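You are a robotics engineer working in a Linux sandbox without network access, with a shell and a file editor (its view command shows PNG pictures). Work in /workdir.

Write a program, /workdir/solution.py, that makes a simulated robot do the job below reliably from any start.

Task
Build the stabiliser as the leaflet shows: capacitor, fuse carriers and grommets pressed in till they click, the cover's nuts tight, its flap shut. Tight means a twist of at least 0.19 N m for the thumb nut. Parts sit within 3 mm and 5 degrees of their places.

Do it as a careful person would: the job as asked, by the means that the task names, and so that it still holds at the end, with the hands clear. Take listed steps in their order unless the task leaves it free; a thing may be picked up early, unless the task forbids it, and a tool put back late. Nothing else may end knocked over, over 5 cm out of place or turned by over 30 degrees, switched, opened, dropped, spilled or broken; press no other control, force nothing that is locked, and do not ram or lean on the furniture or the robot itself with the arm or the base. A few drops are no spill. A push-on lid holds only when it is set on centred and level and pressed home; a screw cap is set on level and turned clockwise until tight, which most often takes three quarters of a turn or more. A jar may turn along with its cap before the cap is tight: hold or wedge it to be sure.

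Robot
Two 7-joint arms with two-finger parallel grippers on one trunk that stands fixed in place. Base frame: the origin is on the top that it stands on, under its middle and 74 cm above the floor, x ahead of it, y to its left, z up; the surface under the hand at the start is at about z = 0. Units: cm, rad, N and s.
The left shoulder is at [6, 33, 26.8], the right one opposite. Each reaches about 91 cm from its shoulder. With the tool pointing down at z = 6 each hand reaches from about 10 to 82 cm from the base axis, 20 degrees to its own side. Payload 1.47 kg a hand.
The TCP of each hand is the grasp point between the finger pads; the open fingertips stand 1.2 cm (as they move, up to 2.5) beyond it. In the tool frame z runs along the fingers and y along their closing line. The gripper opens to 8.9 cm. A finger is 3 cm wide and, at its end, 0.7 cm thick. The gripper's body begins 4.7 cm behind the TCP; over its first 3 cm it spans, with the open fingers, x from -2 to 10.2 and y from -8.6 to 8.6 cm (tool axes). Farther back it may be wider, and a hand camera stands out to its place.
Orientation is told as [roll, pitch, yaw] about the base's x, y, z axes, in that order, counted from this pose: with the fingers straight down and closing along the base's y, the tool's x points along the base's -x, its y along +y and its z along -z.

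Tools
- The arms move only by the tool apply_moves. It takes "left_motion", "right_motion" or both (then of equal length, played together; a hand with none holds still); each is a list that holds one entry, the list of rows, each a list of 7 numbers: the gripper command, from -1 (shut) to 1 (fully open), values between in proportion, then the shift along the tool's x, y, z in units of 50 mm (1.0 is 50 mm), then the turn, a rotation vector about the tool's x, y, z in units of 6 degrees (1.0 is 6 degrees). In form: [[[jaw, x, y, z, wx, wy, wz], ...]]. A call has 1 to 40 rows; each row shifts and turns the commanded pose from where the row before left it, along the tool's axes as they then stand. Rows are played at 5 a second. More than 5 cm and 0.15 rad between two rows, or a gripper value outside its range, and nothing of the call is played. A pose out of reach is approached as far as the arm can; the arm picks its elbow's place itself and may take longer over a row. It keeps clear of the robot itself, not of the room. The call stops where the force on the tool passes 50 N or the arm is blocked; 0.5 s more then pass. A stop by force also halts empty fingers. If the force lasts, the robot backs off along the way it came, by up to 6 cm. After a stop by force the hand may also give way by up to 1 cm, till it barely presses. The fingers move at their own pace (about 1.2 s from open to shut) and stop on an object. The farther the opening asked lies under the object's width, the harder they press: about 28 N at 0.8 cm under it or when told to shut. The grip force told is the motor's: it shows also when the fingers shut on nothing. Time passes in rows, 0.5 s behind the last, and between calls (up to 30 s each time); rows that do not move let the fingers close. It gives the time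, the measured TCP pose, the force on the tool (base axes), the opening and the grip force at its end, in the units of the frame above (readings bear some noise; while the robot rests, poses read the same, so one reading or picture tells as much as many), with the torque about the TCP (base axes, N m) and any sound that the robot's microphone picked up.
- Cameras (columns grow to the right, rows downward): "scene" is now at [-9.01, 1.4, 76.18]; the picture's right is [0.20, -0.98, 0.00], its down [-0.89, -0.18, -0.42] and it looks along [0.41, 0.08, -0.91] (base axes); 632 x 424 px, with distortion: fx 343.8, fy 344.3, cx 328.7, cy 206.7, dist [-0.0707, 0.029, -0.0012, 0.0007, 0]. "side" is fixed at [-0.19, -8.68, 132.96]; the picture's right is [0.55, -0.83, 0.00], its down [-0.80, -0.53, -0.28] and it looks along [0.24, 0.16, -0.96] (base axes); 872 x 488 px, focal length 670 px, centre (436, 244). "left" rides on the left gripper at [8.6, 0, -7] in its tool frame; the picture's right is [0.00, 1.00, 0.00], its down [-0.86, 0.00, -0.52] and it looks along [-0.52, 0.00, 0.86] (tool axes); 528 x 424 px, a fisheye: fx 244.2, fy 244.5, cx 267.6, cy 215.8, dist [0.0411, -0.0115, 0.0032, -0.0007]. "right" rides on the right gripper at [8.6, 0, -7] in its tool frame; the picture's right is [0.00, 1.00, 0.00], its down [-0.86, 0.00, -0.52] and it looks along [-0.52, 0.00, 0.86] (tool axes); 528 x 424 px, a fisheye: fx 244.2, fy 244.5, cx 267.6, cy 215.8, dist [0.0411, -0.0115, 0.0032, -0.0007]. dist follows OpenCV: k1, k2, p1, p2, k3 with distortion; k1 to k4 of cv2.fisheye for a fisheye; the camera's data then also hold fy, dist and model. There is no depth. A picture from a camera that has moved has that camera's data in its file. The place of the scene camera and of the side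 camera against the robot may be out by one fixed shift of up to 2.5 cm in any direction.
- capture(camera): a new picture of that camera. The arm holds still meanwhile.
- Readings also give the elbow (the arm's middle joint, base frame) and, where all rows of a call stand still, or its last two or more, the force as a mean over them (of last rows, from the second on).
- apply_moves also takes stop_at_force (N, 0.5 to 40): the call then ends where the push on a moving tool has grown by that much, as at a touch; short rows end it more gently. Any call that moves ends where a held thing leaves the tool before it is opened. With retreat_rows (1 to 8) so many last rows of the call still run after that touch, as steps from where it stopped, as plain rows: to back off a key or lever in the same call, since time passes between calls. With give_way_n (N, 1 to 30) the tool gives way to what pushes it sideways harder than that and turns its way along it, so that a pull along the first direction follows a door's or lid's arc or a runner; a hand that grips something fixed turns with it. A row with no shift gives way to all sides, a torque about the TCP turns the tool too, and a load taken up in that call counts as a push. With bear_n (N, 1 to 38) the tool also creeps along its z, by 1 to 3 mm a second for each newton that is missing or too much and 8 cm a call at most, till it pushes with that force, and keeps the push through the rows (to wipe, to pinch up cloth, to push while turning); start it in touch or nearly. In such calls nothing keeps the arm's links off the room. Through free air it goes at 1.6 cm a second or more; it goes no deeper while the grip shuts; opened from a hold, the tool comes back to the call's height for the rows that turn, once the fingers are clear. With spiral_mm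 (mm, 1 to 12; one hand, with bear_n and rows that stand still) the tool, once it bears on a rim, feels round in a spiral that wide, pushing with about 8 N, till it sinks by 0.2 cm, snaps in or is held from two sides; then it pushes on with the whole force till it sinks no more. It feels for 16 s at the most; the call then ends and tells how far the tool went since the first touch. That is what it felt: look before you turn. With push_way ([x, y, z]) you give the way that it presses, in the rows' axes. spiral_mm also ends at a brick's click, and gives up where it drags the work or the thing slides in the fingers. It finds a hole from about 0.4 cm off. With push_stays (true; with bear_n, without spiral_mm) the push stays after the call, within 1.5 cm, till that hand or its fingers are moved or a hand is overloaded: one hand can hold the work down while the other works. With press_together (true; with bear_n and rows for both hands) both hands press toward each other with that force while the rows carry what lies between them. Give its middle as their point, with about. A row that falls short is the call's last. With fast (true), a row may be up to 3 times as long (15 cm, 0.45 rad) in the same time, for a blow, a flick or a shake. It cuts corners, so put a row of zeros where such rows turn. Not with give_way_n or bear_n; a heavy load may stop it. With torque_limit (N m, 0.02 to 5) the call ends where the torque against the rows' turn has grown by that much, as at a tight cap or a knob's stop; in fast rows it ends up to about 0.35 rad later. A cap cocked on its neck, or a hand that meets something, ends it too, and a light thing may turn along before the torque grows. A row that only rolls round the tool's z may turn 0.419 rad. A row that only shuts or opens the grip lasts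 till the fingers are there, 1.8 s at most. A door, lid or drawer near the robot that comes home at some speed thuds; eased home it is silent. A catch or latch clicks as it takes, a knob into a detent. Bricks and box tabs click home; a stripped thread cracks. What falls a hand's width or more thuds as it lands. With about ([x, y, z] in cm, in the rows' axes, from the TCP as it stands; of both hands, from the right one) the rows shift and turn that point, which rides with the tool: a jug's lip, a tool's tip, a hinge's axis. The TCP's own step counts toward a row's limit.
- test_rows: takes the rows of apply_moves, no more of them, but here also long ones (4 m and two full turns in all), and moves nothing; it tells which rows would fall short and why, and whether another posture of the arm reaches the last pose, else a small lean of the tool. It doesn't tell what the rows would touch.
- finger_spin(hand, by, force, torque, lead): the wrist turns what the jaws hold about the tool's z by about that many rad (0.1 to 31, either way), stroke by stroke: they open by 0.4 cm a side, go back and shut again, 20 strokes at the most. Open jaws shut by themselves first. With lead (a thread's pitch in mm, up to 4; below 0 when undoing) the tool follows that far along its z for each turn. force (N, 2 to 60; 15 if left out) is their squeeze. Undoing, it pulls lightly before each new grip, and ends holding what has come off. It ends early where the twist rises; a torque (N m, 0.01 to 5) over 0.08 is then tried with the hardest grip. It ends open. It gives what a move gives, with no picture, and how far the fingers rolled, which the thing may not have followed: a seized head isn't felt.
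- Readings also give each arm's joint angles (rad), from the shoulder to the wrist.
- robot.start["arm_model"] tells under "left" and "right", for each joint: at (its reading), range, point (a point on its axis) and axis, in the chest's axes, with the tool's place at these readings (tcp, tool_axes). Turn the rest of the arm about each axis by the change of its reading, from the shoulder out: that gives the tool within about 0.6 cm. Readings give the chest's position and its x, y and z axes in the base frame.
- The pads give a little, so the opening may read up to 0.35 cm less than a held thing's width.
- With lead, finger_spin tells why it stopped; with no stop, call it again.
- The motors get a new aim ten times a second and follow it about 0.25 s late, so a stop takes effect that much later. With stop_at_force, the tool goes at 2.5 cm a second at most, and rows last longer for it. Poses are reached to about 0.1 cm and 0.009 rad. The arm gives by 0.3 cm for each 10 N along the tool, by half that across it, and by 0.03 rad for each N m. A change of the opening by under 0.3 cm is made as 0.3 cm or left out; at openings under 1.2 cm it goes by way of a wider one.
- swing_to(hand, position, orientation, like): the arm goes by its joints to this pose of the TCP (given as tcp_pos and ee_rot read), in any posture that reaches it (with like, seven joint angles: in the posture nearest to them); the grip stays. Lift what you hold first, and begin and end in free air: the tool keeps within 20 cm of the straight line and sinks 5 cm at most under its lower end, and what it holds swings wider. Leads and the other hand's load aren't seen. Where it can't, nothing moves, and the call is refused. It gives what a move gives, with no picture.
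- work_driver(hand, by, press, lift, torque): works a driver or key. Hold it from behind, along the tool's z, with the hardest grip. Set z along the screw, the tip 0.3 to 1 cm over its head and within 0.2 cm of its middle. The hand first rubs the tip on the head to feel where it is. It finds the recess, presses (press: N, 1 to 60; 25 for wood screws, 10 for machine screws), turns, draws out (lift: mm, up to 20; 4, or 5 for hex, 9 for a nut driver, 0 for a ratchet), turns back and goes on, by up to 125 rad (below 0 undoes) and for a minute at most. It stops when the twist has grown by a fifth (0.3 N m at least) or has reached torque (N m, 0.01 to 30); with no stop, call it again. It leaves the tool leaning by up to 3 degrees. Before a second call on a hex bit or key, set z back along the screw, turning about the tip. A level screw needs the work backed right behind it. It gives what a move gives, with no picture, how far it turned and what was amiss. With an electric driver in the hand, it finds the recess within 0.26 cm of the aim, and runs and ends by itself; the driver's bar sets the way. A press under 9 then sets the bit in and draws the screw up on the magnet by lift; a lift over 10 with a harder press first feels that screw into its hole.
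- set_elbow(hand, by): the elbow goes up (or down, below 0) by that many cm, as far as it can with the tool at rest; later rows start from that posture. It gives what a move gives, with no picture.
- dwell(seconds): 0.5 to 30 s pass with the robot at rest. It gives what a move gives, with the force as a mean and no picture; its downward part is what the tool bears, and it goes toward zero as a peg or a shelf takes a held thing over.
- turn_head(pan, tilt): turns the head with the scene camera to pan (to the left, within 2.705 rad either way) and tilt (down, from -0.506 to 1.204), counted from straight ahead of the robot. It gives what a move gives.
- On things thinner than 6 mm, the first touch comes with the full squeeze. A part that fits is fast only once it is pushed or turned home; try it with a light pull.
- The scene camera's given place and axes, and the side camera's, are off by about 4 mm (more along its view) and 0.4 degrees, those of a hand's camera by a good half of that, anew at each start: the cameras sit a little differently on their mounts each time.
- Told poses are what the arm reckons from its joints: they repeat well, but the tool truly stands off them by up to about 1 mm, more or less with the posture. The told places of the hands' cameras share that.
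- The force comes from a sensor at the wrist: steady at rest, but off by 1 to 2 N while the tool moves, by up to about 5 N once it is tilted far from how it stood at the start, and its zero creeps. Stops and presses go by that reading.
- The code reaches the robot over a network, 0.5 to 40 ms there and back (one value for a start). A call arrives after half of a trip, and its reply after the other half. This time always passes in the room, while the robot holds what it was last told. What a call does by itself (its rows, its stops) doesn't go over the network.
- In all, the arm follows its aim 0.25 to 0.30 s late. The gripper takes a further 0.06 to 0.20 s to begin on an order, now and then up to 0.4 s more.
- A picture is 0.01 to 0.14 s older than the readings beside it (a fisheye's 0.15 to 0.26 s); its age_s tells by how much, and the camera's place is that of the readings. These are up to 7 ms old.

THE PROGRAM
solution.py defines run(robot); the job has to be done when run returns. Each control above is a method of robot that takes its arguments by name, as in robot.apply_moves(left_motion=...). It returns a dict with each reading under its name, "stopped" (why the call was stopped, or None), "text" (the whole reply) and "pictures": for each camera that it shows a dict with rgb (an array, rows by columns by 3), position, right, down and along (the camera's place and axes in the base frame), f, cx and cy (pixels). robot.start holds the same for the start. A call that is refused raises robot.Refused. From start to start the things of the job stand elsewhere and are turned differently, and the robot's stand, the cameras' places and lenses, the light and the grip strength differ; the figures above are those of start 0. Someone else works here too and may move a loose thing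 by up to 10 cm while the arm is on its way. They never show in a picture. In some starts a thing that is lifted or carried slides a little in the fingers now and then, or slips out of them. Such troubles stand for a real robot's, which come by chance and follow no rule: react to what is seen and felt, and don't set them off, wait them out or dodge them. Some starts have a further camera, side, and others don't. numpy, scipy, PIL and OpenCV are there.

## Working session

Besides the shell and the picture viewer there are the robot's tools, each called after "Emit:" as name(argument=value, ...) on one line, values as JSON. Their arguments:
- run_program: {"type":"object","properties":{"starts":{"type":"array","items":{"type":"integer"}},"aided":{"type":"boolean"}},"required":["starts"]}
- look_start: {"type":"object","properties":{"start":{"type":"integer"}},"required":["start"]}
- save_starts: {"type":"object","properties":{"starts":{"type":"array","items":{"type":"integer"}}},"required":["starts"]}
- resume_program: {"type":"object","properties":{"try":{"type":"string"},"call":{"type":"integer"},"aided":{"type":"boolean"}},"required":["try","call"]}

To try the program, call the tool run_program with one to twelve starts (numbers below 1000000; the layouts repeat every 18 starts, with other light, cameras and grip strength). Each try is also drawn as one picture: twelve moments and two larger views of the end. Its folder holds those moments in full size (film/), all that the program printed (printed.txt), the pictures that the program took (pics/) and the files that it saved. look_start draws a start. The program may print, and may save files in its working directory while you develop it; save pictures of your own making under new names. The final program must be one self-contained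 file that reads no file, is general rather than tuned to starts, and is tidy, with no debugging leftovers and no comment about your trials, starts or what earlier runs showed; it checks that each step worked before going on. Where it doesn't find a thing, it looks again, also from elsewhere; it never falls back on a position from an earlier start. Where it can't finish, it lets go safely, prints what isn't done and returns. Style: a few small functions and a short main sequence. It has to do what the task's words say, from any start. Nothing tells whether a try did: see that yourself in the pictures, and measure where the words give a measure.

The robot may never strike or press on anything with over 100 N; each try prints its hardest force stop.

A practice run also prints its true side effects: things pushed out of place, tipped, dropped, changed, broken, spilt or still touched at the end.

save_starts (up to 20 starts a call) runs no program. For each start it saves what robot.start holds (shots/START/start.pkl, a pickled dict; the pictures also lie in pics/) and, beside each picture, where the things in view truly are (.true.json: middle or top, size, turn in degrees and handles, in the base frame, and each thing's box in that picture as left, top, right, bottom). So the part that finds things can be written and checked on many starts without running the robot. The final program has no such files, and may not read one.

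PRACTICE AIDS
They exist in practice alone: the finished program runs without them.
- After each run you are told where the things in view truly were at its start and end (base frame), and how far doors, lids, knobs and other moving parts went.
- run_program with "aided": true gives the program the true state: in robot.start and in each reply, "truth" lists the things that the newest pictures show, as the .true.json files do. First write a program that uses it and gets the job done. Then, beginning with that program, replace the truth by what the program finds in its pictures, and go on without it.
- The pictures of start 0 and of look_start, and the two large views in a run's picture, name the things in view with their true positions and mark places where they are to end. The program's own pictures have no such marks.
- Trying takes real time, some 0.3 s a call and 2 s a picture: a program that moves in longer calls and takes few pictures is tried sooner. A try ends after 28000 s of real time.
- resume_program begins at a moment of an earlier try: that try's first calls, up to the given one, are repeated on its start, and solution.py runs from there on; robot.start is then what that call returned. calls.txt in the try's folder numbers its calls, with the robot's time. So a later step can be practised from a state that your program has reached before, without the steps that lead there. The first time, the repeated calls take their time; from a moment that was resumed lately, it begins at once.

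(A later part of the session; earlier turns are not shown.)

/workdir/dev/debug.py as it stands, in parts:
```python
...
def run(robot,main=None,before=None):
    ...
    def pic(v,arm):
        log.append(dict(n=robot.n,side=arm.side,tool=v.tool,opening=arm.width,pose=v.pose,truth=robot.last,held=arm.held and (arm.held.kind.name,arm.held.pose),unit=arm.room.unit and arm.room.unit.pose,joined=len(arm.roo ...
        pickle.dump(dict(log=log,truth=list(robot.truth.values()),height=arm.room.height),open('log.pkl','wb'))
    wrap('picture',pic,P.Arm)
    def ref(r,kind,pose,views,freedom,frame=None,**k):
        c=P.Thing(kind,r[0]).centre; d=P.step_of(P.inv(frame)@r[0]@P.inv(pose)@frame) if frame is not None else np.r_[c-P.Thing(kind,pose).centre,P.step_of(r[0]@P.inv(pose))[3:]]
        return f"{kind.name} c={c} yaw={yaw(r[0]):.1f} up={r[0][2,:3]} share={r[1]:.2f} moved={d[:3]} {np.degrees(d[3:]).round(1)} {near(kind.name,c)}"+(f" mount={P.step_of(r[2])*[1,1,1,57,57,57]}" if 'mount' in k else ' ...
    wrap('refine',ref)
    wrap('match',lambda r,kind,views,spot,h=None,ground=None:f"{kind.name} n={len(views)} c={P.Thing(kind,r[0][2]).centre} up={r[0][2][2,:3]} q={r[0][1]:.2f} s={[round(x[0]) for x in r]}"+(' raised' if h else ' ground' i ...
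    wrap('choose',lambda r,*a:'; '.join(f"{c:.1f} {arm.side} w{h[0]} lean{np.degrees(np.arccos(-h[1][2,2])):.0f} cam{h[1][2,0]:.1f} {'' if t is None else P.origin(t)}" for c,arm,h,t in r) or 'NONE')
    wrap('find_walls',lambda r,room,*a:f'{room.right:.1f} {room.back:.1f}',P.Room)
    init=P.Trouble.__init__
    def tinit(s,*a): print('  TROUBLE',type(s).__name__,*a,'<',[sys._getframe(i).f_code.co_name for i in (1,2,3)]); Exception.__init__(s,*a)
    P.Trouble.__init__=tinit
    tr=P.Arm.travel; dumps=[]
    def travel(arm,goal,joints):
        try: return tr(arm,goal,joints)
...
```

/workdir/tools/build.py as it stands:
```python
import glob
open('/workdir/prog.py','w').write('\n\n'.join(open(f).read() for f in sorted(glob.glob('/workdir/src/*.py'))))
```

```bash
cd /workdir; sed -i "s/(' raised' if h else/(' raised' if h is not None else/" dev/debug.py; cat dev/debug.py; cat tools/dev_solution.py; cat src/g_look.py
```

```text
"""dev only: logs the robot's calls, keeps the truth, saves views"""
import sys,pickle,time,numpy as np
np.set_printoptions(precision=2,suppress=True,linewidth=200)
class Spy:
    def __init__(s,robot): s.r=robot; s.start=robot.start; s.Refused=robot.Refused; s.n=0; s.truth={}; s.last=[]; s.note(robot.start); s.t0=time.time(); s.out=sys.stdout; sys.stdout=open('log.txt','w',buffering=1)
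    def note(s,r):
        if r.get('truth'):
            s.last=r['truth']
            for t in r['truth']: s.truth[(t['name'],round(t['centre'][0]/2),round(t['centre'][1]/2))]=t
    def __getattr__(s,name):
        f=getattr(s.r,name)
        def call(**k):
            s.n+=1
            try: r=f(**k)
            except s.Refused as e:
                print(f'#{s.n} {name} REFUSED',str(e)[:300],{a:np.round(b,2) for a,b in k.items() if a in('position','like')}); raise
            s.note(r)
            if name in('capture','test_rows'): print(f'#{s.n} {name}',k.get('camera',''),f'({time.time()-s.t0:.0f}s)'); return r
            h=k.get('hand') or ('left' if 'left_motion' in k else 'right')
            extra=[l[:150] for l in r['text'].split('\n') if l and not l.startswith(('left_','right_','chest','head ','time_s','left joints allow','right joints allow','stopped in','hardest','stops so','truth'))]
            opt={a:b for a,b in k.items() if a not in('hand','left_motion','right_motion','position','orientation','like')}
            if name=='finger_spin' or 'torque_limit' in k: extra=[r[h+'_wrist_torque'],r[h+'_gripper_force'],[l for l in r['text'].split('\n') if not l.startswith(('left_','right_','chest','head ','time_s','truth'))]]
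            if 'stop_at_force' in k: extra+=[l for l in r['text'].split('\n') if l.startswith('hardest')]
            dq=f"dq={abs(np.array(k['like'])-r[h+'_joint angles']).max():.2f} q={np.array(r[h+'_joint angles'])}" if 'like' in k else ''
            print(f"#{s.n} {name[:5]} {h[0]} t={r.get('time_s')} p={r[h+'_tcp_pos']} F={r[h+'_force']} w={r[h+'_gripper_width']}",dq,opt or '',('STOP '+r['stopped'][:70]) if r['stopped'] else '',extra or '')
            return r
        return call

def run(robot,main=None,before=None):
    import shutil,importlib.util,traceback
    shutil.copy('/workdir/prog.py','prog_used.py')
    import prog as P
    robot=Spy(robot); log=[]
    def yaw(p): return np.degrees(np.arctan2(p[1,0],p[0,0]))
    def near(name,c):
        ts=[t for t in robot.last if name.split()[-1] in t['name']]
        if not ts: return ''
        t=min(ts,key=lambda t:np.linalg.norm(np.array(t['centre'])-c)); return f"truth {t['centre']} yaw {t.get('yaw')} tilt {t.get('tilt')}"
    def wrap(name,show,owner=P):
        f=getattr(owner,name)
        def g(*a,**k):
            t=time.process_time(); r=f(*a,**k); s=show(r,*a,**k)
            if s: print(f'  {name} [{time.process_time()-t:.1f}s]',s)
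            return r
        setattr(owner,name,g)
    def pic(v,arm):
        log.append(dict(n=robot.n,side=arm.side,tool=v.tool,opening=arm.width,pose=v.pose,truth=robot.last,held=arm.held and (arm.held.kind.name,arm.held.pose),unit=arm.room.unit and arm.room.unit.pose,joined=len(arm.room.unit.kind.solid.pieces) if arm.room.unit else 0,caller=sys._getframe(2).f_code.co_name))
        pickle.dump(dict(log=log,truth=list(robot.truth.values()),height=arm.room.height),open('log.pkl','wb'))
    wrap('picture',pic,P.Arm)
    def ref(r,kind,pose,views,freedom,frame=None,**k):
        c=P.Thing(kind,r[0]).centre; d=P.step_of(P.inv(frame)@r[0]@P.inv(pose)@frame) if frame is not None else np.r_[c-P.Thing(kind,pose).centre,P.step_of(r[0]@P.inv(pose))[3:]]
        return f"{kind.name} c={c} yaw={yaw(r[0]):.1f} up={r[0][2,:3]} share={r[1]:.2f} moved={d[:3]} {np.degrees(d[3:]).round(1)} {near(kind.name,c)}"+(f" mount={P.step_of(r[2])*[1,1,1,57,57,57]}" if 'mount' in k else '')
    wrap('refine',ref)
    wrap('match',lambda r,kind,views,spot,h=None,ground=None:f"{kind.name} n={len(views)} c={P.Thing(kind,r[0][2]).centre} up={r[0][2][2,:3]} q={r[0][1]:.2f} s={[round(x[0]) for x in r]}"+(' raised' if h is not None else ' ground' if ground else ''))
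    wrap('choose',lambda r,*a:'; '.join(f"{c:.1f} {arm.side} w{h[0]} lean{np.degrees(np.arccos(-h[1][2,2])):.0f} cam{h[1][2,0]:.1f} {'' if t is None else P.origin(t)}" for c,arm,h,t in r) or 'NONE')
    wrap('find_walls',lambda r,room,*a:f'{room.right:.1f} {room.back:.1f}',P.Room)
    init=P.Trouble.__init__
    def tinit(s,*a): print('  TROUBLE',type(s).__name__,*a,'<',[sys._getframe(i).f_code.co_name for i in (1,2,3)]); Exception.__init__(s,*a)
    P.Trouble.__init__=tinit
    tr=P.Arm.travel; dumps=[]
    def travel(arm,goal,joints):
        try: return tr(arm,goal,joints)
        except P.NoWay:
            if len(dumps)<12:
                import copy
                a,b,room=copy.copy(arm),copy.copy(arm.other),copy.copy(arm.room); room.views=[]; room.tree=None
                for x,y in((a,b),(b,a)): x.robot=x.reply=None; x.room=room; x.other=y
                dumps.append(robot.n); pickle.dump((a,goal,joints),open(f'noway{len(dumps)}_{robot.n}.pkl','wb'))
            raise
    P.Arm.travel=travel
    at=P.attempt
    def attempt(arms,step,*args):
        print('== STEP',step.__name__,getattr(args[0],'name','') if args else '',f'call {robot.n} cpu {time.process_time():.0f}')
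        return at(arms,step,*args)
    wrap('push_home',lambda r,*a:'PUSHHOME'); wrap('handier_places',lambda r,arms,pose:r and f'MOVECASE {P.origin(pose)[:2]} {yaw(pose):.0f} > {P.origin(r[0][1][-1])[:2]} {yaw(r[0][1][-1]):.0f} cost {r[0][0]:.1f}')
    P.attempt=attempt
    fe,ln,br,state=P.feel,P.Arm.line,P.bear,{}
    def where(arm):
        g=state['goal']; return (arm.pose[:3,3]-g[:3,3])@arm.room.unit.pose[:3,:3]
    def feel(arm,goal):
        state.update(goal=goal,n=''); r=fe(arm,goal); print(f"  OFFER {state['n']}{'+' if r else '-'}"); return r
    def bear(arm,force,track,**k):
        a=where(arm); br(arm,force,track,**k); b=where(arm); how='s' if k else 'x' if abs(track[9]@arm.room.unit.pose[:3,0])>.1 else 'y'
        state['n']+=f"{how}{b[2]:.2f} "; print(f"  PROBE bear {how} from {a} to {b} F {arm.force} {arm.reply['stopped']}")
    def line(arm,goal,*a,**k):
        r=ln(arm,goal,*a,**k); who=sys._getframe(1).f_code.co_name
        if who in('feel','press_down','screw_on') and 'stop_at_force' in k and 'goal' in state:
            if who=='feel' and k['stop_at_force']!=6: state['n']+=f"{where(arm)[2]:.2f} "
            print(f"  PROBE {who} {k['stop_at_force']:.0f}N end {where(arm)} tilt {np.degrees(P.step_of(P.inv(state['goal'])@arm.pose)[3:]).round(1)} F {arm.force} {'stop' if not r else ''} {arm.room.heard}")
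        return r
    P.feel,P.Arm.line,P.bear=feel,line,bear
    wrap('snatches',lambda r,*a:'SNATCH '+('; '.join(f"{c:.1f} {arm.side} w{h[0]:.1f}" for c,arm,h,t in r[:3]) or 'NONE'))
    wrap('search_case',lambda r,arms,kind:'INCASE '+(f"{r[0].centre} local {P.place(P.inv(arms[0].room.unit.pose),[r[0].centre])[0]} {near(kind.name,r[0].centre)}" if r[0] else 'nothing'))
    wrap('flush_edge',lambda r,pose,view:f"up={r[2,:3]} {near('grommet',pose[:3,3])}")
    if before: before(robot)
    try: (main or P.run)(robot)
    except Exception: traceback.print_exc(file=sys.stdout)
    print(f'== END call {robot.n} cpu {time.process_time():.0f}')

def resumed(robot,tryname,done):
    """arms as they were in an earlier try, with `done` parts in the case"""
    import prog as P,re
    n=int(tryname.split('start')[1])%18
    st=pickle.load(open(f'/workdir/shots/{n}/start.pkl','rb')); now=robot.start; robot.start=st
    room=P.Room(); arms=[P.Arm(robot,s,room) for s in('left','right')]; arms[0].other,arms[1].other=arms[::-1]
    L=pickle.load(open(f'/workdir/runs/{tryname}/log.pkl','rb'))
    room.right,room.back=[float(x) for x in re.findall(r'find_walls \S+ (\S+) (\S+)',open(f'/workdir/runs/{tryname}/log.txt').read())[-1]]
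    for a in arms:
        places=P.shift(a.points[0,0]+np.array([[20],[28]]),a.points[0,1]*np.array([1,1.25]),50)
        j,c=a.postures(P.chain(places,P.around(8),P.DOWN)); a.home=j[c.argmin()]
    r=robot.dwell(seconds=.5)
    for a in arms:
        a.take(r); a.opening=a.width; e=[e for e in L['log'] if e['side']==a.side][-1]; a.mount=P.inv(e['tool']@a.eye)@e['pose']; a.calibrated=True
    kind=P.case
    seats=[a[1:] for a in P.PARTS.values()]; room.seated=seats[:done]
    for k,s in seats[:done]: kind=kind.joined(k,s)
    room.unit=P.Thing(kind,L['log'][-1]['unit']); room.free[:]=P.LEVELS>=L['height'][...,None]; room.index()
    return arms
import sys; sys.path[:0]=['/workdir','/workdir/dev']
import debug
def run(robot): debug.run(robot)
# ---------------------------------------------------------------------------- looking and finding

SURVEY = {"left": [(28, 10), (40, 34), (22, 28), (12, 10), (42, 8)],
          "right": [(28, -12), (44, -20), (46, -44), (28, -42), (12, -16)]}
# How far a fit may shift and turn things, and a camera on its mount.
FLAT = np.array([1, 1, 0.002, 0.0002, 0.0002, 0.3])
LOOSE = np.array([1, 1, 0.7, 0.1, 0.1, 0.3])
MOUNT = np.array([0.2, 0.2, 0.3, 0.004, 0.004, 0.004])


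def wake(robot):
    """Finds the walls with the head camera and chooses where each arm waits."""
    room = Room()
    arms = [Arm(robot, side, room) for side in ("left", "right")]
    arms[0].other, arms[1].other = arms[::-1]
    robot.turn_head(pan=-0.6, tilt=1.05)
    room.find_walls([View(reply["pictures"]["scene"]) for reply in (robot.start, robot.capture(camera="scene"))], 2.5)
    for arm in arms:
        arm.line(shift(z=max(35 - arm.pose[2, 3], 0)) @ arm.pose, OPEN)
        arm.home = arm.joints
    for arm in arms:
        places = shift(arm.points[0, 0] + np.array([[20], [28]]), arm.points[0, 1] * np.array([1, 1.25]), 50)
        joints, cost = arm.postures(chain(places, around(8), DOWN))
        arm.home = joints[cost.argmin()]
    return arms


def first_of(plans):
    """Carries out the cheapest plan that works. A plan is a cost, an arm, a goal, a posture and whatever else."""
    plans = [plan for plan in plans if np.isfinite(plan[0])]
    costs = np.array([plan[0] + 2 * plan[1].room.whim() for plan in plans])
    for _ in plans[:12]:
        plan = plans[costs.argmin()]
        with contextlib.suppress(NoWay):
            plan[1].travel(*plan[2:4])
            return plan
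        costs += [np.inf if other is plan else (other[1] is plan[1]) / (0.3 + norm(other[3] - plan[3])) for other in plans]
    raise NoWay("no arm can get there")


def look(arms, point, distances=(19, 25, 32), pitches=(0, 12, 23, 34, 45), apart=()):
    """Takes a picture of a point in plain sight: from above, or else from a side unlike those of the views in apart."""
    room, plans = arms[0].room, []
    turned = chain(around(12), turn("y", np.array(pitches)), DOWN)
    sight = (turned @ arms[0].eye @ turn("x", 8))[:, :3, 2]
    sameness = 2 * norm(sight[:, :2], axis=1) * (not apart)
    for view in apart:
        swing = np.arccos(np.clip(sight @ (point - origin(view.pose)) / norm(point - origin(view.pose)), -1, 1))
        roll = np.arccos(np.clip(turned[:, :3, 1] @ view.tool[:3, 1], -1, 1))
        sameness += 4 * np.maximum(0, 0.7 - swing) + 2 * np.maximum(0, 1.5 - roll) - 6 * sight[:, 2] / len(apart)
    for arm, distance in itertools.product(arms, distances):
        eyes, hand = point - distance * sight, arm.hand()
        goals = shift(*(eyes - origin(turned @ arm.eye)).T) @ turned
        free = np.flatnonzero(room.gap(place(goals, hand[:, :3]), hand[:, 3]) > 1.5)
        if len(free):
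            joints, cost = arm.postures(goals[free])
            cost += 0.12 * distance + 3 * room.hides(point, eyes[free]) + sameness[free] + 1.5 * (not arm.other.parked)
            plans += [(cost[k], arm, goals[free[k]], joints[k]) for k in np.argsort(cost)[:4]]
    view = first_of(plans)[1].picture()
    room.carve(view)
    return view


def candidates(room, kind, views, places):
    """How well and where the views show loose things of a kind near these places, well inside the mapped table."""
    for spot in places:
        _, quality, pose = match(kind, best_views(kind, views, spot), spot)[0]
        centre = Thing(kind, pose).centre
        if quality > 0.18 and centre[1] < FLOOR[0, -1, 1] - 24 and (kind is cover or not room.in_case(centre)):
            yield quality, centre


def flush_edge(pose, view):
    """A standing grommet's true pose, told from above: its top edge is flush, while the others have a dark groove."""
    def tone(x, y):
        return view.read(view.colour[..., :3], view.project(origin(pose @ shift(x, y, 2.4)))).mean(0) * [1, 3, 3]
    along = np.linspace(-0.5, 0.5, 7)
    middle = min((tone(along, y) for y in (-0.07, 0, 0.07)), key=lambda colour: colour[0])
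    if min(tone(along, y)[0] for y in (-0.42, 0.42)) < middle[0] + 0.14:
        return pose
    top = min((-1, 1), key=lambda end: norm(tone(end * np.array([0.95, 1.05]), 0) - middle))
    return pose @ shift(z=1.2) @ turn("y", 90 * top) @ shift(z=-1.2)


def examine(kind, views, spot):
    """Fits a thing closely: flat on the table unless it clearly lies on something."""
    flat, raised = match(kind, views, spot), match(kind, views, spot, np.arange(0.5, 7 if kind is cover else 3))
    perched = kind is cover or kind is carrier and flat[0][2][2, 2] > 0.9 or raised[0][0] > 1.15 * flat[0][0]
    matches = raised if perched else flat
    fits = [(quality, *refine(kind, pose, views, LOOSE if perched else FLAT))
            for score, quality, pose in matches if score >= 0.85 * matches[0][0]]
    quality, pose, share, _ = max(fits, key=lambda fit: fit[2], default=(0, None, 0, None))
    if quality + share > 0.92:
        return Thing(kind, flush_edge(pose, views[0]) if kind is grommet and pose[2, 2] > 0.7 else pose, perched)


def search_table(arms, kind, spot):
    """Looks for a part near a spot, from two sides. Returns it, or None, and the views."""
    room, distances = arms[0].room, np.array([17, 23, 30]) + 0.7 * kind.size
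    views = [look(arms, spot, distances).expect(room.unit)]
    seen = candidates(room, kind, views, [spot, *(other for other in spots(kind, views, 4) if norm(other - spot) < 12)])
    spot = min(seen, key=lambda sight: norm(sight[1] - spot) - 20 * sight[0], default=(0, spot))[1]
    views.append(look(arms, spot, distances, apart=views).expect(room.unit))
    thing = examine(kind, views, spot)
    return (thing if thing and (kind is cover or not room.in_case(thing.centre)) else None), views


def search_case(arms, kind):
    """Looks for a part that has fallen into the case or on to it. Returns it, or None, and the views."""
    room, unit = arms[0].room, arms[0].room.unit
    views = [look(arms, point, (20, 26)).expect(unit) for point in place(unit.pose, [[-5, 0, 4], [5, 0, 4]])]
    for view, (other, seat) in itertools.product(views, room.seated):
        if other is kind:
            view.blank(kind.solid, unit.pose @ seat, 0.3)
    fits = [match(kind, views, spot, ground=unit)[0] for view in views for spot in strays(kind, view)]
    _, quality, pose = max(fits, key=lambda fit: fit[0] * max(fit[1], 0), default=(0, 0, None))
    return (Thing(kind, pose, True) if quality > 0.3 else None), views


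def find(arms, kind, near=None):
    """Finds a loose part: near a given spot, or where the survey hints at one, or in the case.

    After a setback the case is searched first, as a part that fell into it may be in the way of its twin."""
    room = arms[0].room
    leads = [(1, near)] if near is not None else list(candidates(room, kind, room.views, spots(kind, room.views, 6)))
    merits = np.array([quality - 0.08 * rank + 0.3 * room.whim() for rank, (quality, _) in enumerate(leads)])
    searches = [functools.partial(search_table, arms, kind, leads[k][1]) for k in np.argsort(-merits)[:3]]
    if kind is not cover:
        searches.insert(0 if room.setbacks % 2 and near is None else (merits > 0.4).sum() or 1, functools.partial(search_case, arms, kind))
    for search in searches:
        with contextlib.suppress(NoWay):
            thing, views = search()
            if thing:
                room.clear(kind.solid, thing.pose, 0.9)
                return thing, views
    raise Trouble(f"no {kind.name} is to be seen")


def survey(arms):
    """Maps the table from above with both hand cameras, and finds the case on it."""
    room, views = arms[0].room, []
    kind = room.unit.kind if room.unit else case
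    for arm in arms:
        for x, y in SURVEY[arm.side]:
            with contextlib.suppress(NoWay):
                views.append(look([arm], np.array([x, max(y, room.right + 12), 0]), (34, 44), (23, 38)))
    room.find_walls(views, 0.5)
    room.redraw(views)
    guesses = [Thing(kind, match(kind, best_views(kind, views, spot), spot)[0][2]) for spot in spots(kind, views, 3)]
    fits = [refine(kind, guess.pose, best_views(kind, views, guess.centre), FLAT) for guess in [*guesses, room.unit] if guess]
    pose, share, _ = max(fits, key=lambda fit: fit[1], default=(None, 0, None))
    if share > 0.33:
        room.unit = Thing(kind, pose)
    if not room.unit:
        raise Trouble("the case is nowhere to be seen")
    room.clear(kind.solid, room.unit.pose, 1.3)
    for solid in room.fixtures:
        room.clear(solid, np.eye(4), 1)
    for view in views:
        view.expect(room.unit)


def calibrate(arm):
    """Finds how the hand's camera sits on its mount, by looking at the case from three sides."""
    unit, views = arm.room.unit, []
    for _ in range(3):
        views.append(look([arm], unit.centre, (24, 30, 38), apart=views))
    pose, share, mount = refine(unit.kind, unit.pose, views, FLAT, mount=MOUNT, reaches=(8, 6, 3, 2, 2))
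    if share < 0.55:
        raise Trouble("the case is not where it was")
    unit.pose, arm.mount, arm.calibrated = pose, arm.mount @ mount, True
```

```bash
cd /workdir; python tools/build.py; cat src/h_handle.py
```

```text
# ---------------------------------------------------------------------------- picking and placing

RISE, PLAY = 7, 1.0
# How far a fit may move a part that is held: if it slides in the fingers, it slides down.
SAG = np.array([0.03, 0.03, 0.4, 0.005, 0.005, 0.005])


def access(arm, tools, opening):
    """Costs and postures for coming straight down to these poses of the tool."""
    cost, joints = np.full(len(tools), np.inf), np.zeros((len(tools), 7))
    balls, gaps = gripper(opening).balls(), np.where((tools[:, 2, 2] < -0.45) & (abs(tools[:, 2, 1]) < 0.3), 3.0, -1)
    for z in (0, 1.5, 4):
        gaps[gaps > 0] = np.minimum(gaps[gaps > 0], arm.room.gap(place(shift(z=z) @ tools[gaps > 0], balls[:, :3]), balls[:, 3]))
    free = gaps > 0
    if free.any():
        joints[free], cost[free] = arm.postures(shift(z=RISE) @ tools[free], tools[free])
    return cost + 3 * np.maximum(0.6 - gaps, 0) + 2 * (1 + tools[:, 2, 2]), joints


def holding_costs(arms, kind, poses):
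    """The cost of holding a part at each of the poses, by arm and by way of holding it."""
    return np.array([[access(arm, chain(poses, kind.turns, grip), width + PLAY)[0].reshape(len(poses), -1).min(1)
                      for width, grip in kind.holds] for arm in arms])


def free_patches(room, kind):
    """Up to three places on the table with room for a part and the fingers."""
    patches = FLOOR[40:96:8, 112:212:8].reshape(-1, 3)
    busy = room.height > 0
    busy |= room.unit.kind.solid.distance(place(inv(room.unit.pose), FLOOR + [0, 0, 0.1])) < 1
    space = ndimage.distance_transform_edt(~busy)[40:96:8, 112:212:8].ravel() * CELL
    merit, chosen = np.minimum(space, kind.size + 8) - 0.05 * norm(patches - [30, 0, 0], axis=1), []
    for k in np.argsort(-merit):
        if not chosen or space[k] > kind.size + 1 and all(norm(patches[k] - other) > 10 for other in chosen):
            chosen.append(patches[k])
    return shift(*np.transpose(chosen[:3]))


def choose(arms, part, seat):
    """The ways to hold a part, cheapest first, each with where to set it down if it cannot go straight to its seat."""
    kind = part.kind
    picking = holding_costs(arms, kind, part.pose[None])
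    seating = holding_costs(arms, kind, seat[None]) + np.array([kind.fit_cost(grip) for _, grip in kind.holds])[:, None]
    total, targets = picking + seating, [None]
    if total.min() > 9:
        poses = chain(free_patches(arms[0].room, kind), around(8), kind.stands)
        staging = holding_costs(arms, kind, poses)
        onward = (staging + seating).min((0, 1))
        onward = np.minimum(onward, (staging + (staging + onward).min(2, keepdims=True)).min((0, 1)) + 2)
        if np.isinf(min(total.min(), onward.min())):
            raise Trouble(f"there is no room to put in the {kind.name}")
        total, targets = np.concatenate([total, picking + staging + onward + 2], 2), targets + list(poses)
    ranked = sorted(np.ndindex(total.shape[:2]), key=lambda index: total[index].min())
    return [(total[a, k].min(), arms[a], kind.holds[k], targets[total[a, k].argmin()]) for a, k in ranked[:4] if np.isfinite(total[a, k].min())]


def snatches(arms, part):
    """Ways to get any hold on a part in a tight spot, just to lay it on a free patch of table.

    The pads have to cover its centre, unless it has long flat sides."""
    balls, ways = part.kind.solid.balls(), []
    points = place(part.pose, balls[:, :3]) - part.centre
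    depth, least = (balls[:, 3] - points[:, 2]).max(), -0.7 if part.kind is carrier else 0.15
    targets = chain(free_patches(arms[0].room, part.kind), around(8), shift(*([0, 0, depth] - part.centre)) @ part.pose)
    leans = np.array([0, -20, 20, -33, 33, -45, 45])
    slant = np.sin(np.radians(leans))
    tips = chain(shift(z=np.linspace(0.35 - depth, depth - 0.7, 3)), shift([0, -0.6, 0.6, -1.1, 1.1, -1.6, 1.6]),
                 shift(-0.8 * slant, 0, 1.5 * abs(slant)) @ turn("y", leans))
    for heading, arm in itertools.product(around(24), arms):
        width = 2 * (abs(points @ heading[:3, 1]) + balls[:, 3]).max()
        if width < OPEN - 2 * PLAY:
            tools = chain(shift(*part.centre) @ heading, tips, DOWN @ shift(z=-fingertip(width)))
            inside = place(inv(tools), [part.centre])[:, 0]
            bites = np.array([1.5 - abs(inside[:, 0]), fingertip(width) - inside[:, 2]])
            cost = access(arm, tools, width + PLAY)[0] + np.where(bites > least, 2 * np.maximum(0.8 - bites, 0), np.inf).sum(0)
            ways.append((cost.min() + width, arm, (width, inv(part.pose) @ tools[cost.argmin()]), targets))
    return sorted(ways, key=lambda way: way[0])[:10]


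def approach(part, ways, turns):
    """Brings a hand over a part in the best of the ways to hold it. Returns the arm, the width, the grip and the way's target."""
    plans = []
    for total, arm, (width, grip), target in ways:
        grips = turns @ grip
        cost, joints = access(arm, part.pose @ grips, width + PLAY)
        plans += [(total + cost[k] - cost.min(), arm, shift(z=RISE) @ part.pose @ grips[k], joints[k], width, grips[k], target)
                  for k in np.argsort(cost)[:3] if np.isfinite(cost[k])]
    _, arm, _, _, *hold = first_of(plans)
    return arm, *hold


def pick(arms, part, views, seat):
    """Picks up a part. Returns the arm, and where to set the part down if it has to be gripped anew."""
    room, kind = arms[0].room, part.kind
    exact = kind is cover or not (room.in_case(part.centre) or room.setbacks == 4)
    try:
        arm, width, grip, target = approach(part, choose(arms, part, seat) if exact else [], kind.turns)
    except NoWay:
        exact = False
        arm, width, grip, target = approach(part, snatches(arms, part), around(1))
    view = arm.picture().expect(room.unit)
    if judge(kind, [view], part.centre)(part.pose[None])[0][0] < 0.15 and not room.hides(part.centre, origin(view.pose[None]))[0]:
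        raise Trouble(f"the {kind.name} has moved")
    pose = refine(kind, part.pose, [view] + views, LOOSE if part.raised else FLAT)[0] if exact else part.pose
    arm.line(shift(z=RISE - 2) @ pose @ grip, width + PLAY, pause=4)
    if not arm.line(pose @ grip, pace=0.6, stop_at_force=8) and (exact or arm.pose[2, 3] > (pose @ grip)[2, 3] + 1):
        raise Trouble("the fingers met something")
    arm.grip(0)
    if abs(arm.width + 0.1 - width) > (0.35 if exact else width - 0.7):
        arm.grip(width + PLAY)
        raise Trouble(f"the fingers missed the {kind.name}")
    off = step_of(inv(arm.pose) @ pose @ grip) * [1, 0, 1, 0, 1, 0]
    arm.held, arm.source = Thing(kind, nudge(off) @ inv(grip)), pose
    for view in room.views:
        view.blank(kind.solid, pose, 0.4)
    arm.line(shift(z=RISE) @ arm.pose, pace=1.2)
    return arm, target


def carry(arm, poses, offset):
    """Carries the held part to the handiest of these poses, which it returns, and stays off it by a shift."""
    tools = poses @ inv(arm.held.pose)
    cost = access(arm, tools, arm.width + PLAY)[0]
    best = np.argsort(cost)[:6]
    goals = offset(tools[best]) @ tools[best]
    joints, more = arm.postures(goals, shift(z=RISE) @ tools[best], tools[best])
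    return first_of(zip(cost[best] + 0.3 * more, [arm] * 6, goals, joints, poses[best]))[4]


def check_hold(arm):
    """Takes a picture and makes up for it if the held part has slid in the fingers. Returns that view, with the part blanked out."""
    view, held = arm.picture(), arm.held
    pose = arm.pose @ held.pose
    seen, share, _ = refine(held.kind, pose, [view], SAG, reaches=(9, 6, 3, 2))
    if share > 0.6:
        held.pose = inv(arm.pose) @ shift(z=seen[2, 3] - pose[2, 3]) @ pose
    view.blank(held.kind.solid, arm.pose @ held.pose, 0.4)
    return view


def release(arm):
    arm.held = None
    arm.grip(arm.width + PLAY)
    arm.line(shift(z=RISE + 2) @ arm.pose, pace=1.5)


def set_down(arm, poses):
    """Sets the held part down in one of these poses. Returns where its centre then is."""
    kind = arm.held.kind
    pose = carry(arm, chain(poses, kind.turns), lambda tools: shift(z=RISE))
    arm.line(shift(z=1.5) @ pose @ inv(arm.held.pose), pace=0.6, stop_at_force=6)
    arm.line(shift(z=-2.2) @ arm.pose, pace=0.15, stop_at_force=3)
    release(arm)
    arm.room.mark(kind.solid, pose)
    return Thing(kind, pose).centre


def fetch(arms, kind, seat):
    """Gets a part of this kind into one of the hands, held so that it can go into its seat. Returns that arm."""
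    spot = None
    for _ in range(7):
        arm, target = pick(arms, *find(arms, kind, spot), arms[0].room.unit.pose @ seat)
        if target is None:
            return arm
        spot = set_down(arm, target)
    raise Trouble(f"no grip suits the {kind.name}")


def lookout(kind, tools):
    """The shifts from over a seat to where the camera sees the case past the held part."""
    back = -tools[..., :3, 0] / norm(tools[..., :2, 0], axis=-1, keepdims=True) * (0.5 * kind.size + 1)
    return shift(back[..., 0], back[..., 1], RISE + 2)


def locate(unit, view):
    """Corrects the pose of the case from a picture."""
    pose, share, _ = refine(unit.kind, unit.pose, [view], FLAT, reaches=(9, 6, 3, 2, 2))
    if share < 0.45:
        raise Trouble("the case is not where it was")
    unit.pose = pose


def bear(arm, force, track, **options):
    """Presses straight down with a steady force while the tool follows a track of offsets."""
    rows = [[-1, *step.tolist(), 0, 0, 0] for step in np.diff(track, axis=0) @ arm.pose[:3, :3] / 5]
    arm.take(arm.robot.apply_moves(**{arm.side + "_motion": [rows]}, bear_n=force, push_way=(-arm.pose[2, :3]).tolist(), **options))


def feel(arm, goal):
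    """Lowers the held part towards its goal and, if it rests on a rim, bears down and then feels round. Tells whether it sank in.

    A grommet cannot circle once it straddles the wall, so it is rubbed first across the wall and then along it."""
    (rim, drop, force), axes = arm.held.kind.entry, arm.room.unit.pose[:3]
    zigzag = np.interp(np.arange(37), [0, 9, 27, 36], [0, 1, -1, 0])
    arm.line(shift(z=rim + 0.6) @ goal, pace=0.4, pause=3, stop_at_force=6)
    arm.line(shift(z=rim - drop - 0.5) @ goal, pace=0.1, stop_at_force=force)
    for search in ({}, {"spiral_mm": 4}, {"spiral_mm": 4}):
        short = arm.pose[2, 3] - goal[2, 3]
        if short < rim - drop:
            break
        if arm.held.kind is grommet:
            bear(arm, 5, np.outer(zigzag, 0.2 * axes[:, 1] if short > rim - 0.2 else 0.35 * axes[:, 0]))
        else:
            bear(arm, 9, np.zeros((9, 3)), **search)
    return arm.pose[2, 3] - goal[2, 3] < rim - drop


def offer(arm, seat):
    """Starts the held part into its seat. Returns the height that the tool has when the part is home."""
    unit, kind = arm.room.unit, arm.held.kind
    seat = inv(unit.pose) @ carry(arm, unit.pose @ seat @ kind.turns, lambda tools: lookout(kind, tools))
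    post = arm.pose
    for _ in range(3):
        locate(unit, check_hold(arm))
        goal = unit.pose @ seat @ inv(arm.held.pose)
        arm.line(shift(z=RISE + 2) @ goal)
        if feel(arm, goal):
            return goal[2, 3]
        arm.line(shift(z=goal[2, 3] + RISE + 2 - arm.pose[2, 3]) @ arm.pose, pace=0.6)
        arm.line(post)
    raise Trouble(f"the {kind.name} does not go in")
```

```bash
cd /workdir; cat src/i_job.py; cat tools/lg
```

```text
# ---------------------------------------------------------------------------- the job

def awkwardness(arms, poses):
    """How hard it is, with the case in these poses, to lean over its end with a fuse carrier and to stand upright on its other seats."""
    jobs = [*(shift(x, 0, 2.3) @ turn("z", 180) @ carrier.holds[5][1][None] for x in FUSES),
            *(shift(x, -4.9, 6.3) @ around(2) @ DOWN for x in NOTCHES), *(shift(x, 0, 9.7) @ around(4) @ DOWN for x in STUDS)]
    return np.max([np.min([access(arm, chain(poses, tools), 4.5)[0].reshape(len(poses), -1).min(1) for arm in arms], 0) for tools in jobs], 0)


def handier_places(arms, pose):
    """Ways along which the case can slide to a handier place, each with its cost. None if it stands well enough.

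    After several setbacks it does not stand well if something lies close beside it."""
    room, balls = arms[0].room, Solid(box("any", span(0, 11), span(0, 5.3), (0.5, 2.5))).balls()

    def crowding(poses):
        return np.maximum(5 - room.tree.query(place(poses, balls[:, :3]))[0].min(-1), 0)

    if awkwardness(arms, pose[None])[0] < 4 and (room.setbacks < 4 or crowding(pose) < 2):
        return []
    steps = np.array([(x, y, 0, 0, 0, angle) for x in range(-8, 25, 4) for y in range(-16, 17, 4) for angle in np.arange(-1.6, 1.7, 0.4)])
    ways = about(pose, [0, 0, 0], steps[:, None] * np.linspace(0, 1, 9)[:, None])
    gaps = room.gap(place(ways, balls[:, :3]), balls[:, 3])
    effort = 0.08 * norm(steps * [1, 1, 0, 0, 0, 10], axis=1) + crowding(ways[:, -1])
    effort[(gaps < min(0.45, gaps[0, 0] - 0.2)).any(1) | (abs(steps).max(1) < 0.1)] = np.inf
    nearest = [k for k in np.argsort(effort)[:250] if np.isfinite(effort[k])]
    costs = effort[nearest] + awkwardness(arms, ways[nearest, -1])
    return [(costs[k], ways[nearest[k]]) for k in np.argsort(costs)[:6] if np.isfinite(costs[k])]


def place_case(arms):
    """Slides the case, by its wall or by the cover's handle, to a handier place if there is need for one."""
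    room, unit, plans = arms[0].room, arms[0].room.unit, []
    room.unit = None
    ways, room.unit = handier_places(arms, unit.pose), unit
    holds, opening = np.array([grip for _, grip in unit.kind.holds]), unit.kind.holds[0][0] + 1.4
    for arm, (cost, way) in itertools.product(arms, ways):
        joints, more = arm.postures(shift(z=RISE) @ way[0] @ holds, *(way[::2, None] @ holds))
        more += access(arm, way[0] @ holds, opening)[0]
        plans += [(cost + more[k], arm, shift(z=RISE) @ way[0] @ grip, joints[k], way @ grip) for k, grip in enumerate(holds)]
    if plans:
        _, arm, _, _, tools = first_of(plans)
        arm.grip(opening)
        if not arm.line(tools[0], pace=0.6, stop_at_force=8):
            raise Trouble("the fingers met something")
        arm.grip(0)
        for tool in tools[1:]:
            if not arm.line(shift(z=0.2) @ tool, pace=0.5, pause=0, stop_at_force=25):
                break
        unit.pose = tool @ inv(tools[0]) @ unit.pose
        release(arm)
        survey(arms)


def press_down(arm, height, force):
    """Presses straight down towards a height, each time harder, until something snaps or the force is reached."""
    for limit in np.linspace(12, force, 6):
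        if "snap" not in arm.room.heard:
            arm.line(shift(z=height - 0.5 - 0.04 * limit - arm.pose[2, 3]) @ arm.pose, pace=0.1, pause=3, stop_at_force=limit)


def push_home(arms, top):
    """Presses on a part with the fingertips, which leave room for a wall between them."""
    unit, tools, plans = arms[0].room.unit, top @ shift(z=fingertip(0.7)) @ around(2) @ DOWN, []
    for arm in arms:
        joints, cost = arm.postures(shift(z=RISE + 2) @ unit.pose @ tools, unit.pose @ tools)
        plans += zip(cost, [arm] * 2, shift(z=RISE + 2) @ unit.pose @ tools, joints, tools)
    _, arm, _, _, tool = first_of(plans)
    arm.grip(0.7)
    locate(unit, arm.picture())
    arm.line(shift(z=2.5) @ unit.pose @ tool, pace=0.5, stop_at_force=6)
    press_down(arm, tool[2, 3], 36)
    arm.line(shift(z=RISE + 2) @ arm.pose)


def press_in(arms, kind, seat):
    """Presses a part in until it snaps: in the grip first, and from above if the grip is too weak for it."""
    arm = fetch(arms, kind, seat)
    arm.room.heard = ""
    press_down(arm, offer(arm, seat), 27)
    release(arm)
    for _ in range(2):
        if "snap" not in arm.room.heard:
            push_home(arms, seat @ shift(z=kind.solid.corners[-1, 2]))
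    if "snap" not in arm.room.heard:
        raise Trouble(f"the {kind.name} does not snap in")


def put_on(arms, kind, seat):
    arm = fetch(arms, kind, seat)
    offer(arm, seat)
    arm.line(shift(z=-0.6) @ arm.pose, pace=0.1, stop_at_force=4)
    release(arm)


def screw_on(arms, kind, seat):
    """Sets a nut on its stud and spins it down until the wrist feels more twist than the job asks for."""
    arm = fetch(arms, kind, seat)
    height = offer(arm, seat)
    arm.line(shift(z=-0.8) @ arm.pose, pace=0.07, stop_at_force=3)
    if arm.pose[2, 3] < height:
        raise Trouble("the nut slides over the thread")
    arm.held = None
    for torque in (0.24, 0.24, 0.24, 0.22, 0.21):
        arm.take(arm.robot.finger_spin(hand=arm.side, by=31, force=15, torque=torque, lead=1))
        if arm.width < 2.4:
            raise Trouble("the nut fell off")
        if "rose to the torque" in (arm.reply["stopped"] or "") and arm.pose[2, 3] < height + 0.35:
            return release(arm)
    release(arm)
    raise Stuck("the nut does not come tight")


def shut_flap(arms):
    """Tips the flap over with the closed fingers and presses it down until it clicks."""
    unit, plans = arms[0].room.unit, []
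    arc = [(3.27 - 4.8 * np.cos(angle), 6.9 + 4.8 * np.sin(angle)) for angle in np.radians([75, 55, 35, 15, 0])]
    track = shift(-6.3, *np.transpose([(8.5, 16.5), (8.5, 11.5), *arc, (-1.5, 6.35)]))
    for arm, roll, lean in itertools.product(arms, (90, -90), (0, 15, 30)):
        path = unit.pose @ track @ turn("x", lean) @ shift(0, 1.5, fingertip(0)) @ turn("z", roll) @ DOWN
        joints, cost = arm.postures(*path[[0, 1, -1], None])
        plans.append((cost[0] + lean / 20, arm, path[0], joints[0], path))
    _, arm, _, _, path = first_of(plans)
    arm.grip(0)
    arm.room.heard = ""
    for pose in path[1:]:
        if not arm.line(pose, pace=0.4, pause=0, stop_at_force=10):
            break
    arm.line(shift(z=RISE + 2) @ arm.pose)
    if "click" not in arm.room.heard:
        raise Trouble("the flap did not click")


PARTS = {"capacitor": (press_in, capacitor, shift(6.8, 1.4, 0.8)),
         **{f"fuse carrier {k + 1}": (press_in, carrier, shift(x, 0, 2.3)) for k, x in enumerate(FUSES)},
         **{f"grommet {k + 1}": (press_in, grommet, shift(x, -4.9, 3.3)) for k, x in enumerate(NOTCHES)},
         "cover": (put_on, cover, shift(z=5.95)),
         **{f"thumb nut {k + 1}": (screw_on, nut, shift(x, 0, 6.9)) for k, x in enumerate(STUDS)}}


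def put_away(arm):
    """Puts the held part back where it came from, or else down on whatever is below."""
    try:
        set_down(arm, arm.source)
    except NoWay:
        arm.line(shift(z=-arm.pose[2, 3]) @ arm.pose, pace=0.4, stop_at_force=4)
        release(arm)


def stand_back(arms):
    """Lifts the hands clear, and sets down whatever they hold."""
    for arm in arms:
        if arm.pose[2, 3] < 16:
            arm.line(shift(z=16 - arm.pose[2, 3]) @ arm.pose, pace=1.2)
        if arm.held:
            put_away(arm)


def get_ready(arms):
    """Maps the table, checks the cameras and puts the case where all its seats can be reached."""
    stand_back(arms)
    survey(arms)
    for arm in arms:
        if not arm.calibrated:
            calibrate(arm)
    if arms[0].room.setbacks % 2 == 0:
        place_case(arms)


def attempt(arms, step, *arguments):
    """Does a step. After any trouble it maps the table anew and starts the step over."""
    room = arms[0].room
    for room.setbacks in range(11):
        try:
            if room.setbacks or not room.views:
                get_ready(arms)
            return step(arms, *arguments)
        except Trouble as trouble:
            reason = str(trouble)
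    raise Stuck(reason)


def run(robot):
    arms, undone = wake(robot), [*PARTS, "flap"]
    room = arms[0].room
    try:
        for name, (step, kind, seat) in PARTS.items():
            attempt(arms, step, kind, seat)
            room.join(kind, seat)
            undone.remove(name)
        attempt(arms, shut_flap)
    except Stuck as reason:
        print(f"Stopped: {reason}. Not done: {', '.join(undone)}.")
    with contextlib.suppress(Trouble):
        stand_back(arms)
        for arm in arms:
            arm.park()
#!/bin/bash
# short log of runs: tools/lg 020
for d in /workdir/runs/$1*; do echo "#### ${d##*/}"; grep -E "^==|TROUBLE|OFFER|INJECT drop|SNATCH|INCASE|PUSHHOME|MOVECASE|leant|REFUSED|Error|^Stopped" $d/log.txt | sed -E 's/  TROUBLE (Trouble )?/!/; s/  OFFER/o/; s/  INJECT drop .* (u=\S+).*/DROP \1/; s/.*SNATCH (\S+).*/snatch \1/; s/.*INCASE .*local (\[[^]]*\]).*/incase \1/; s/.*PUSHHOME/push/; s/.*MOVECASE.*/MOVE/; s/.*INCASE nothing/incase none/; s/.*injected.*//; s/== STEP /\n/; s/ cpu.*//; s/^#[0-9]+ swing_to REFUSED (.{25}).*/REF \1/; s/NoWay the arm finds no free way.*/nw/; s/ < \[.(\w+).*/<\1/; s/^#([0-9]+) .*leant(.{60}).*/LEANT \1 \2/' | uniq -c | sed -E 's/^ *1 //; s/^ *([0-9]+) (.*)/\2 x\1/' | tr '\n' ';' | sed -E 's/;;+/\n/g; s/^;//' | cut -c1-${2:-600}; echo; done
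```

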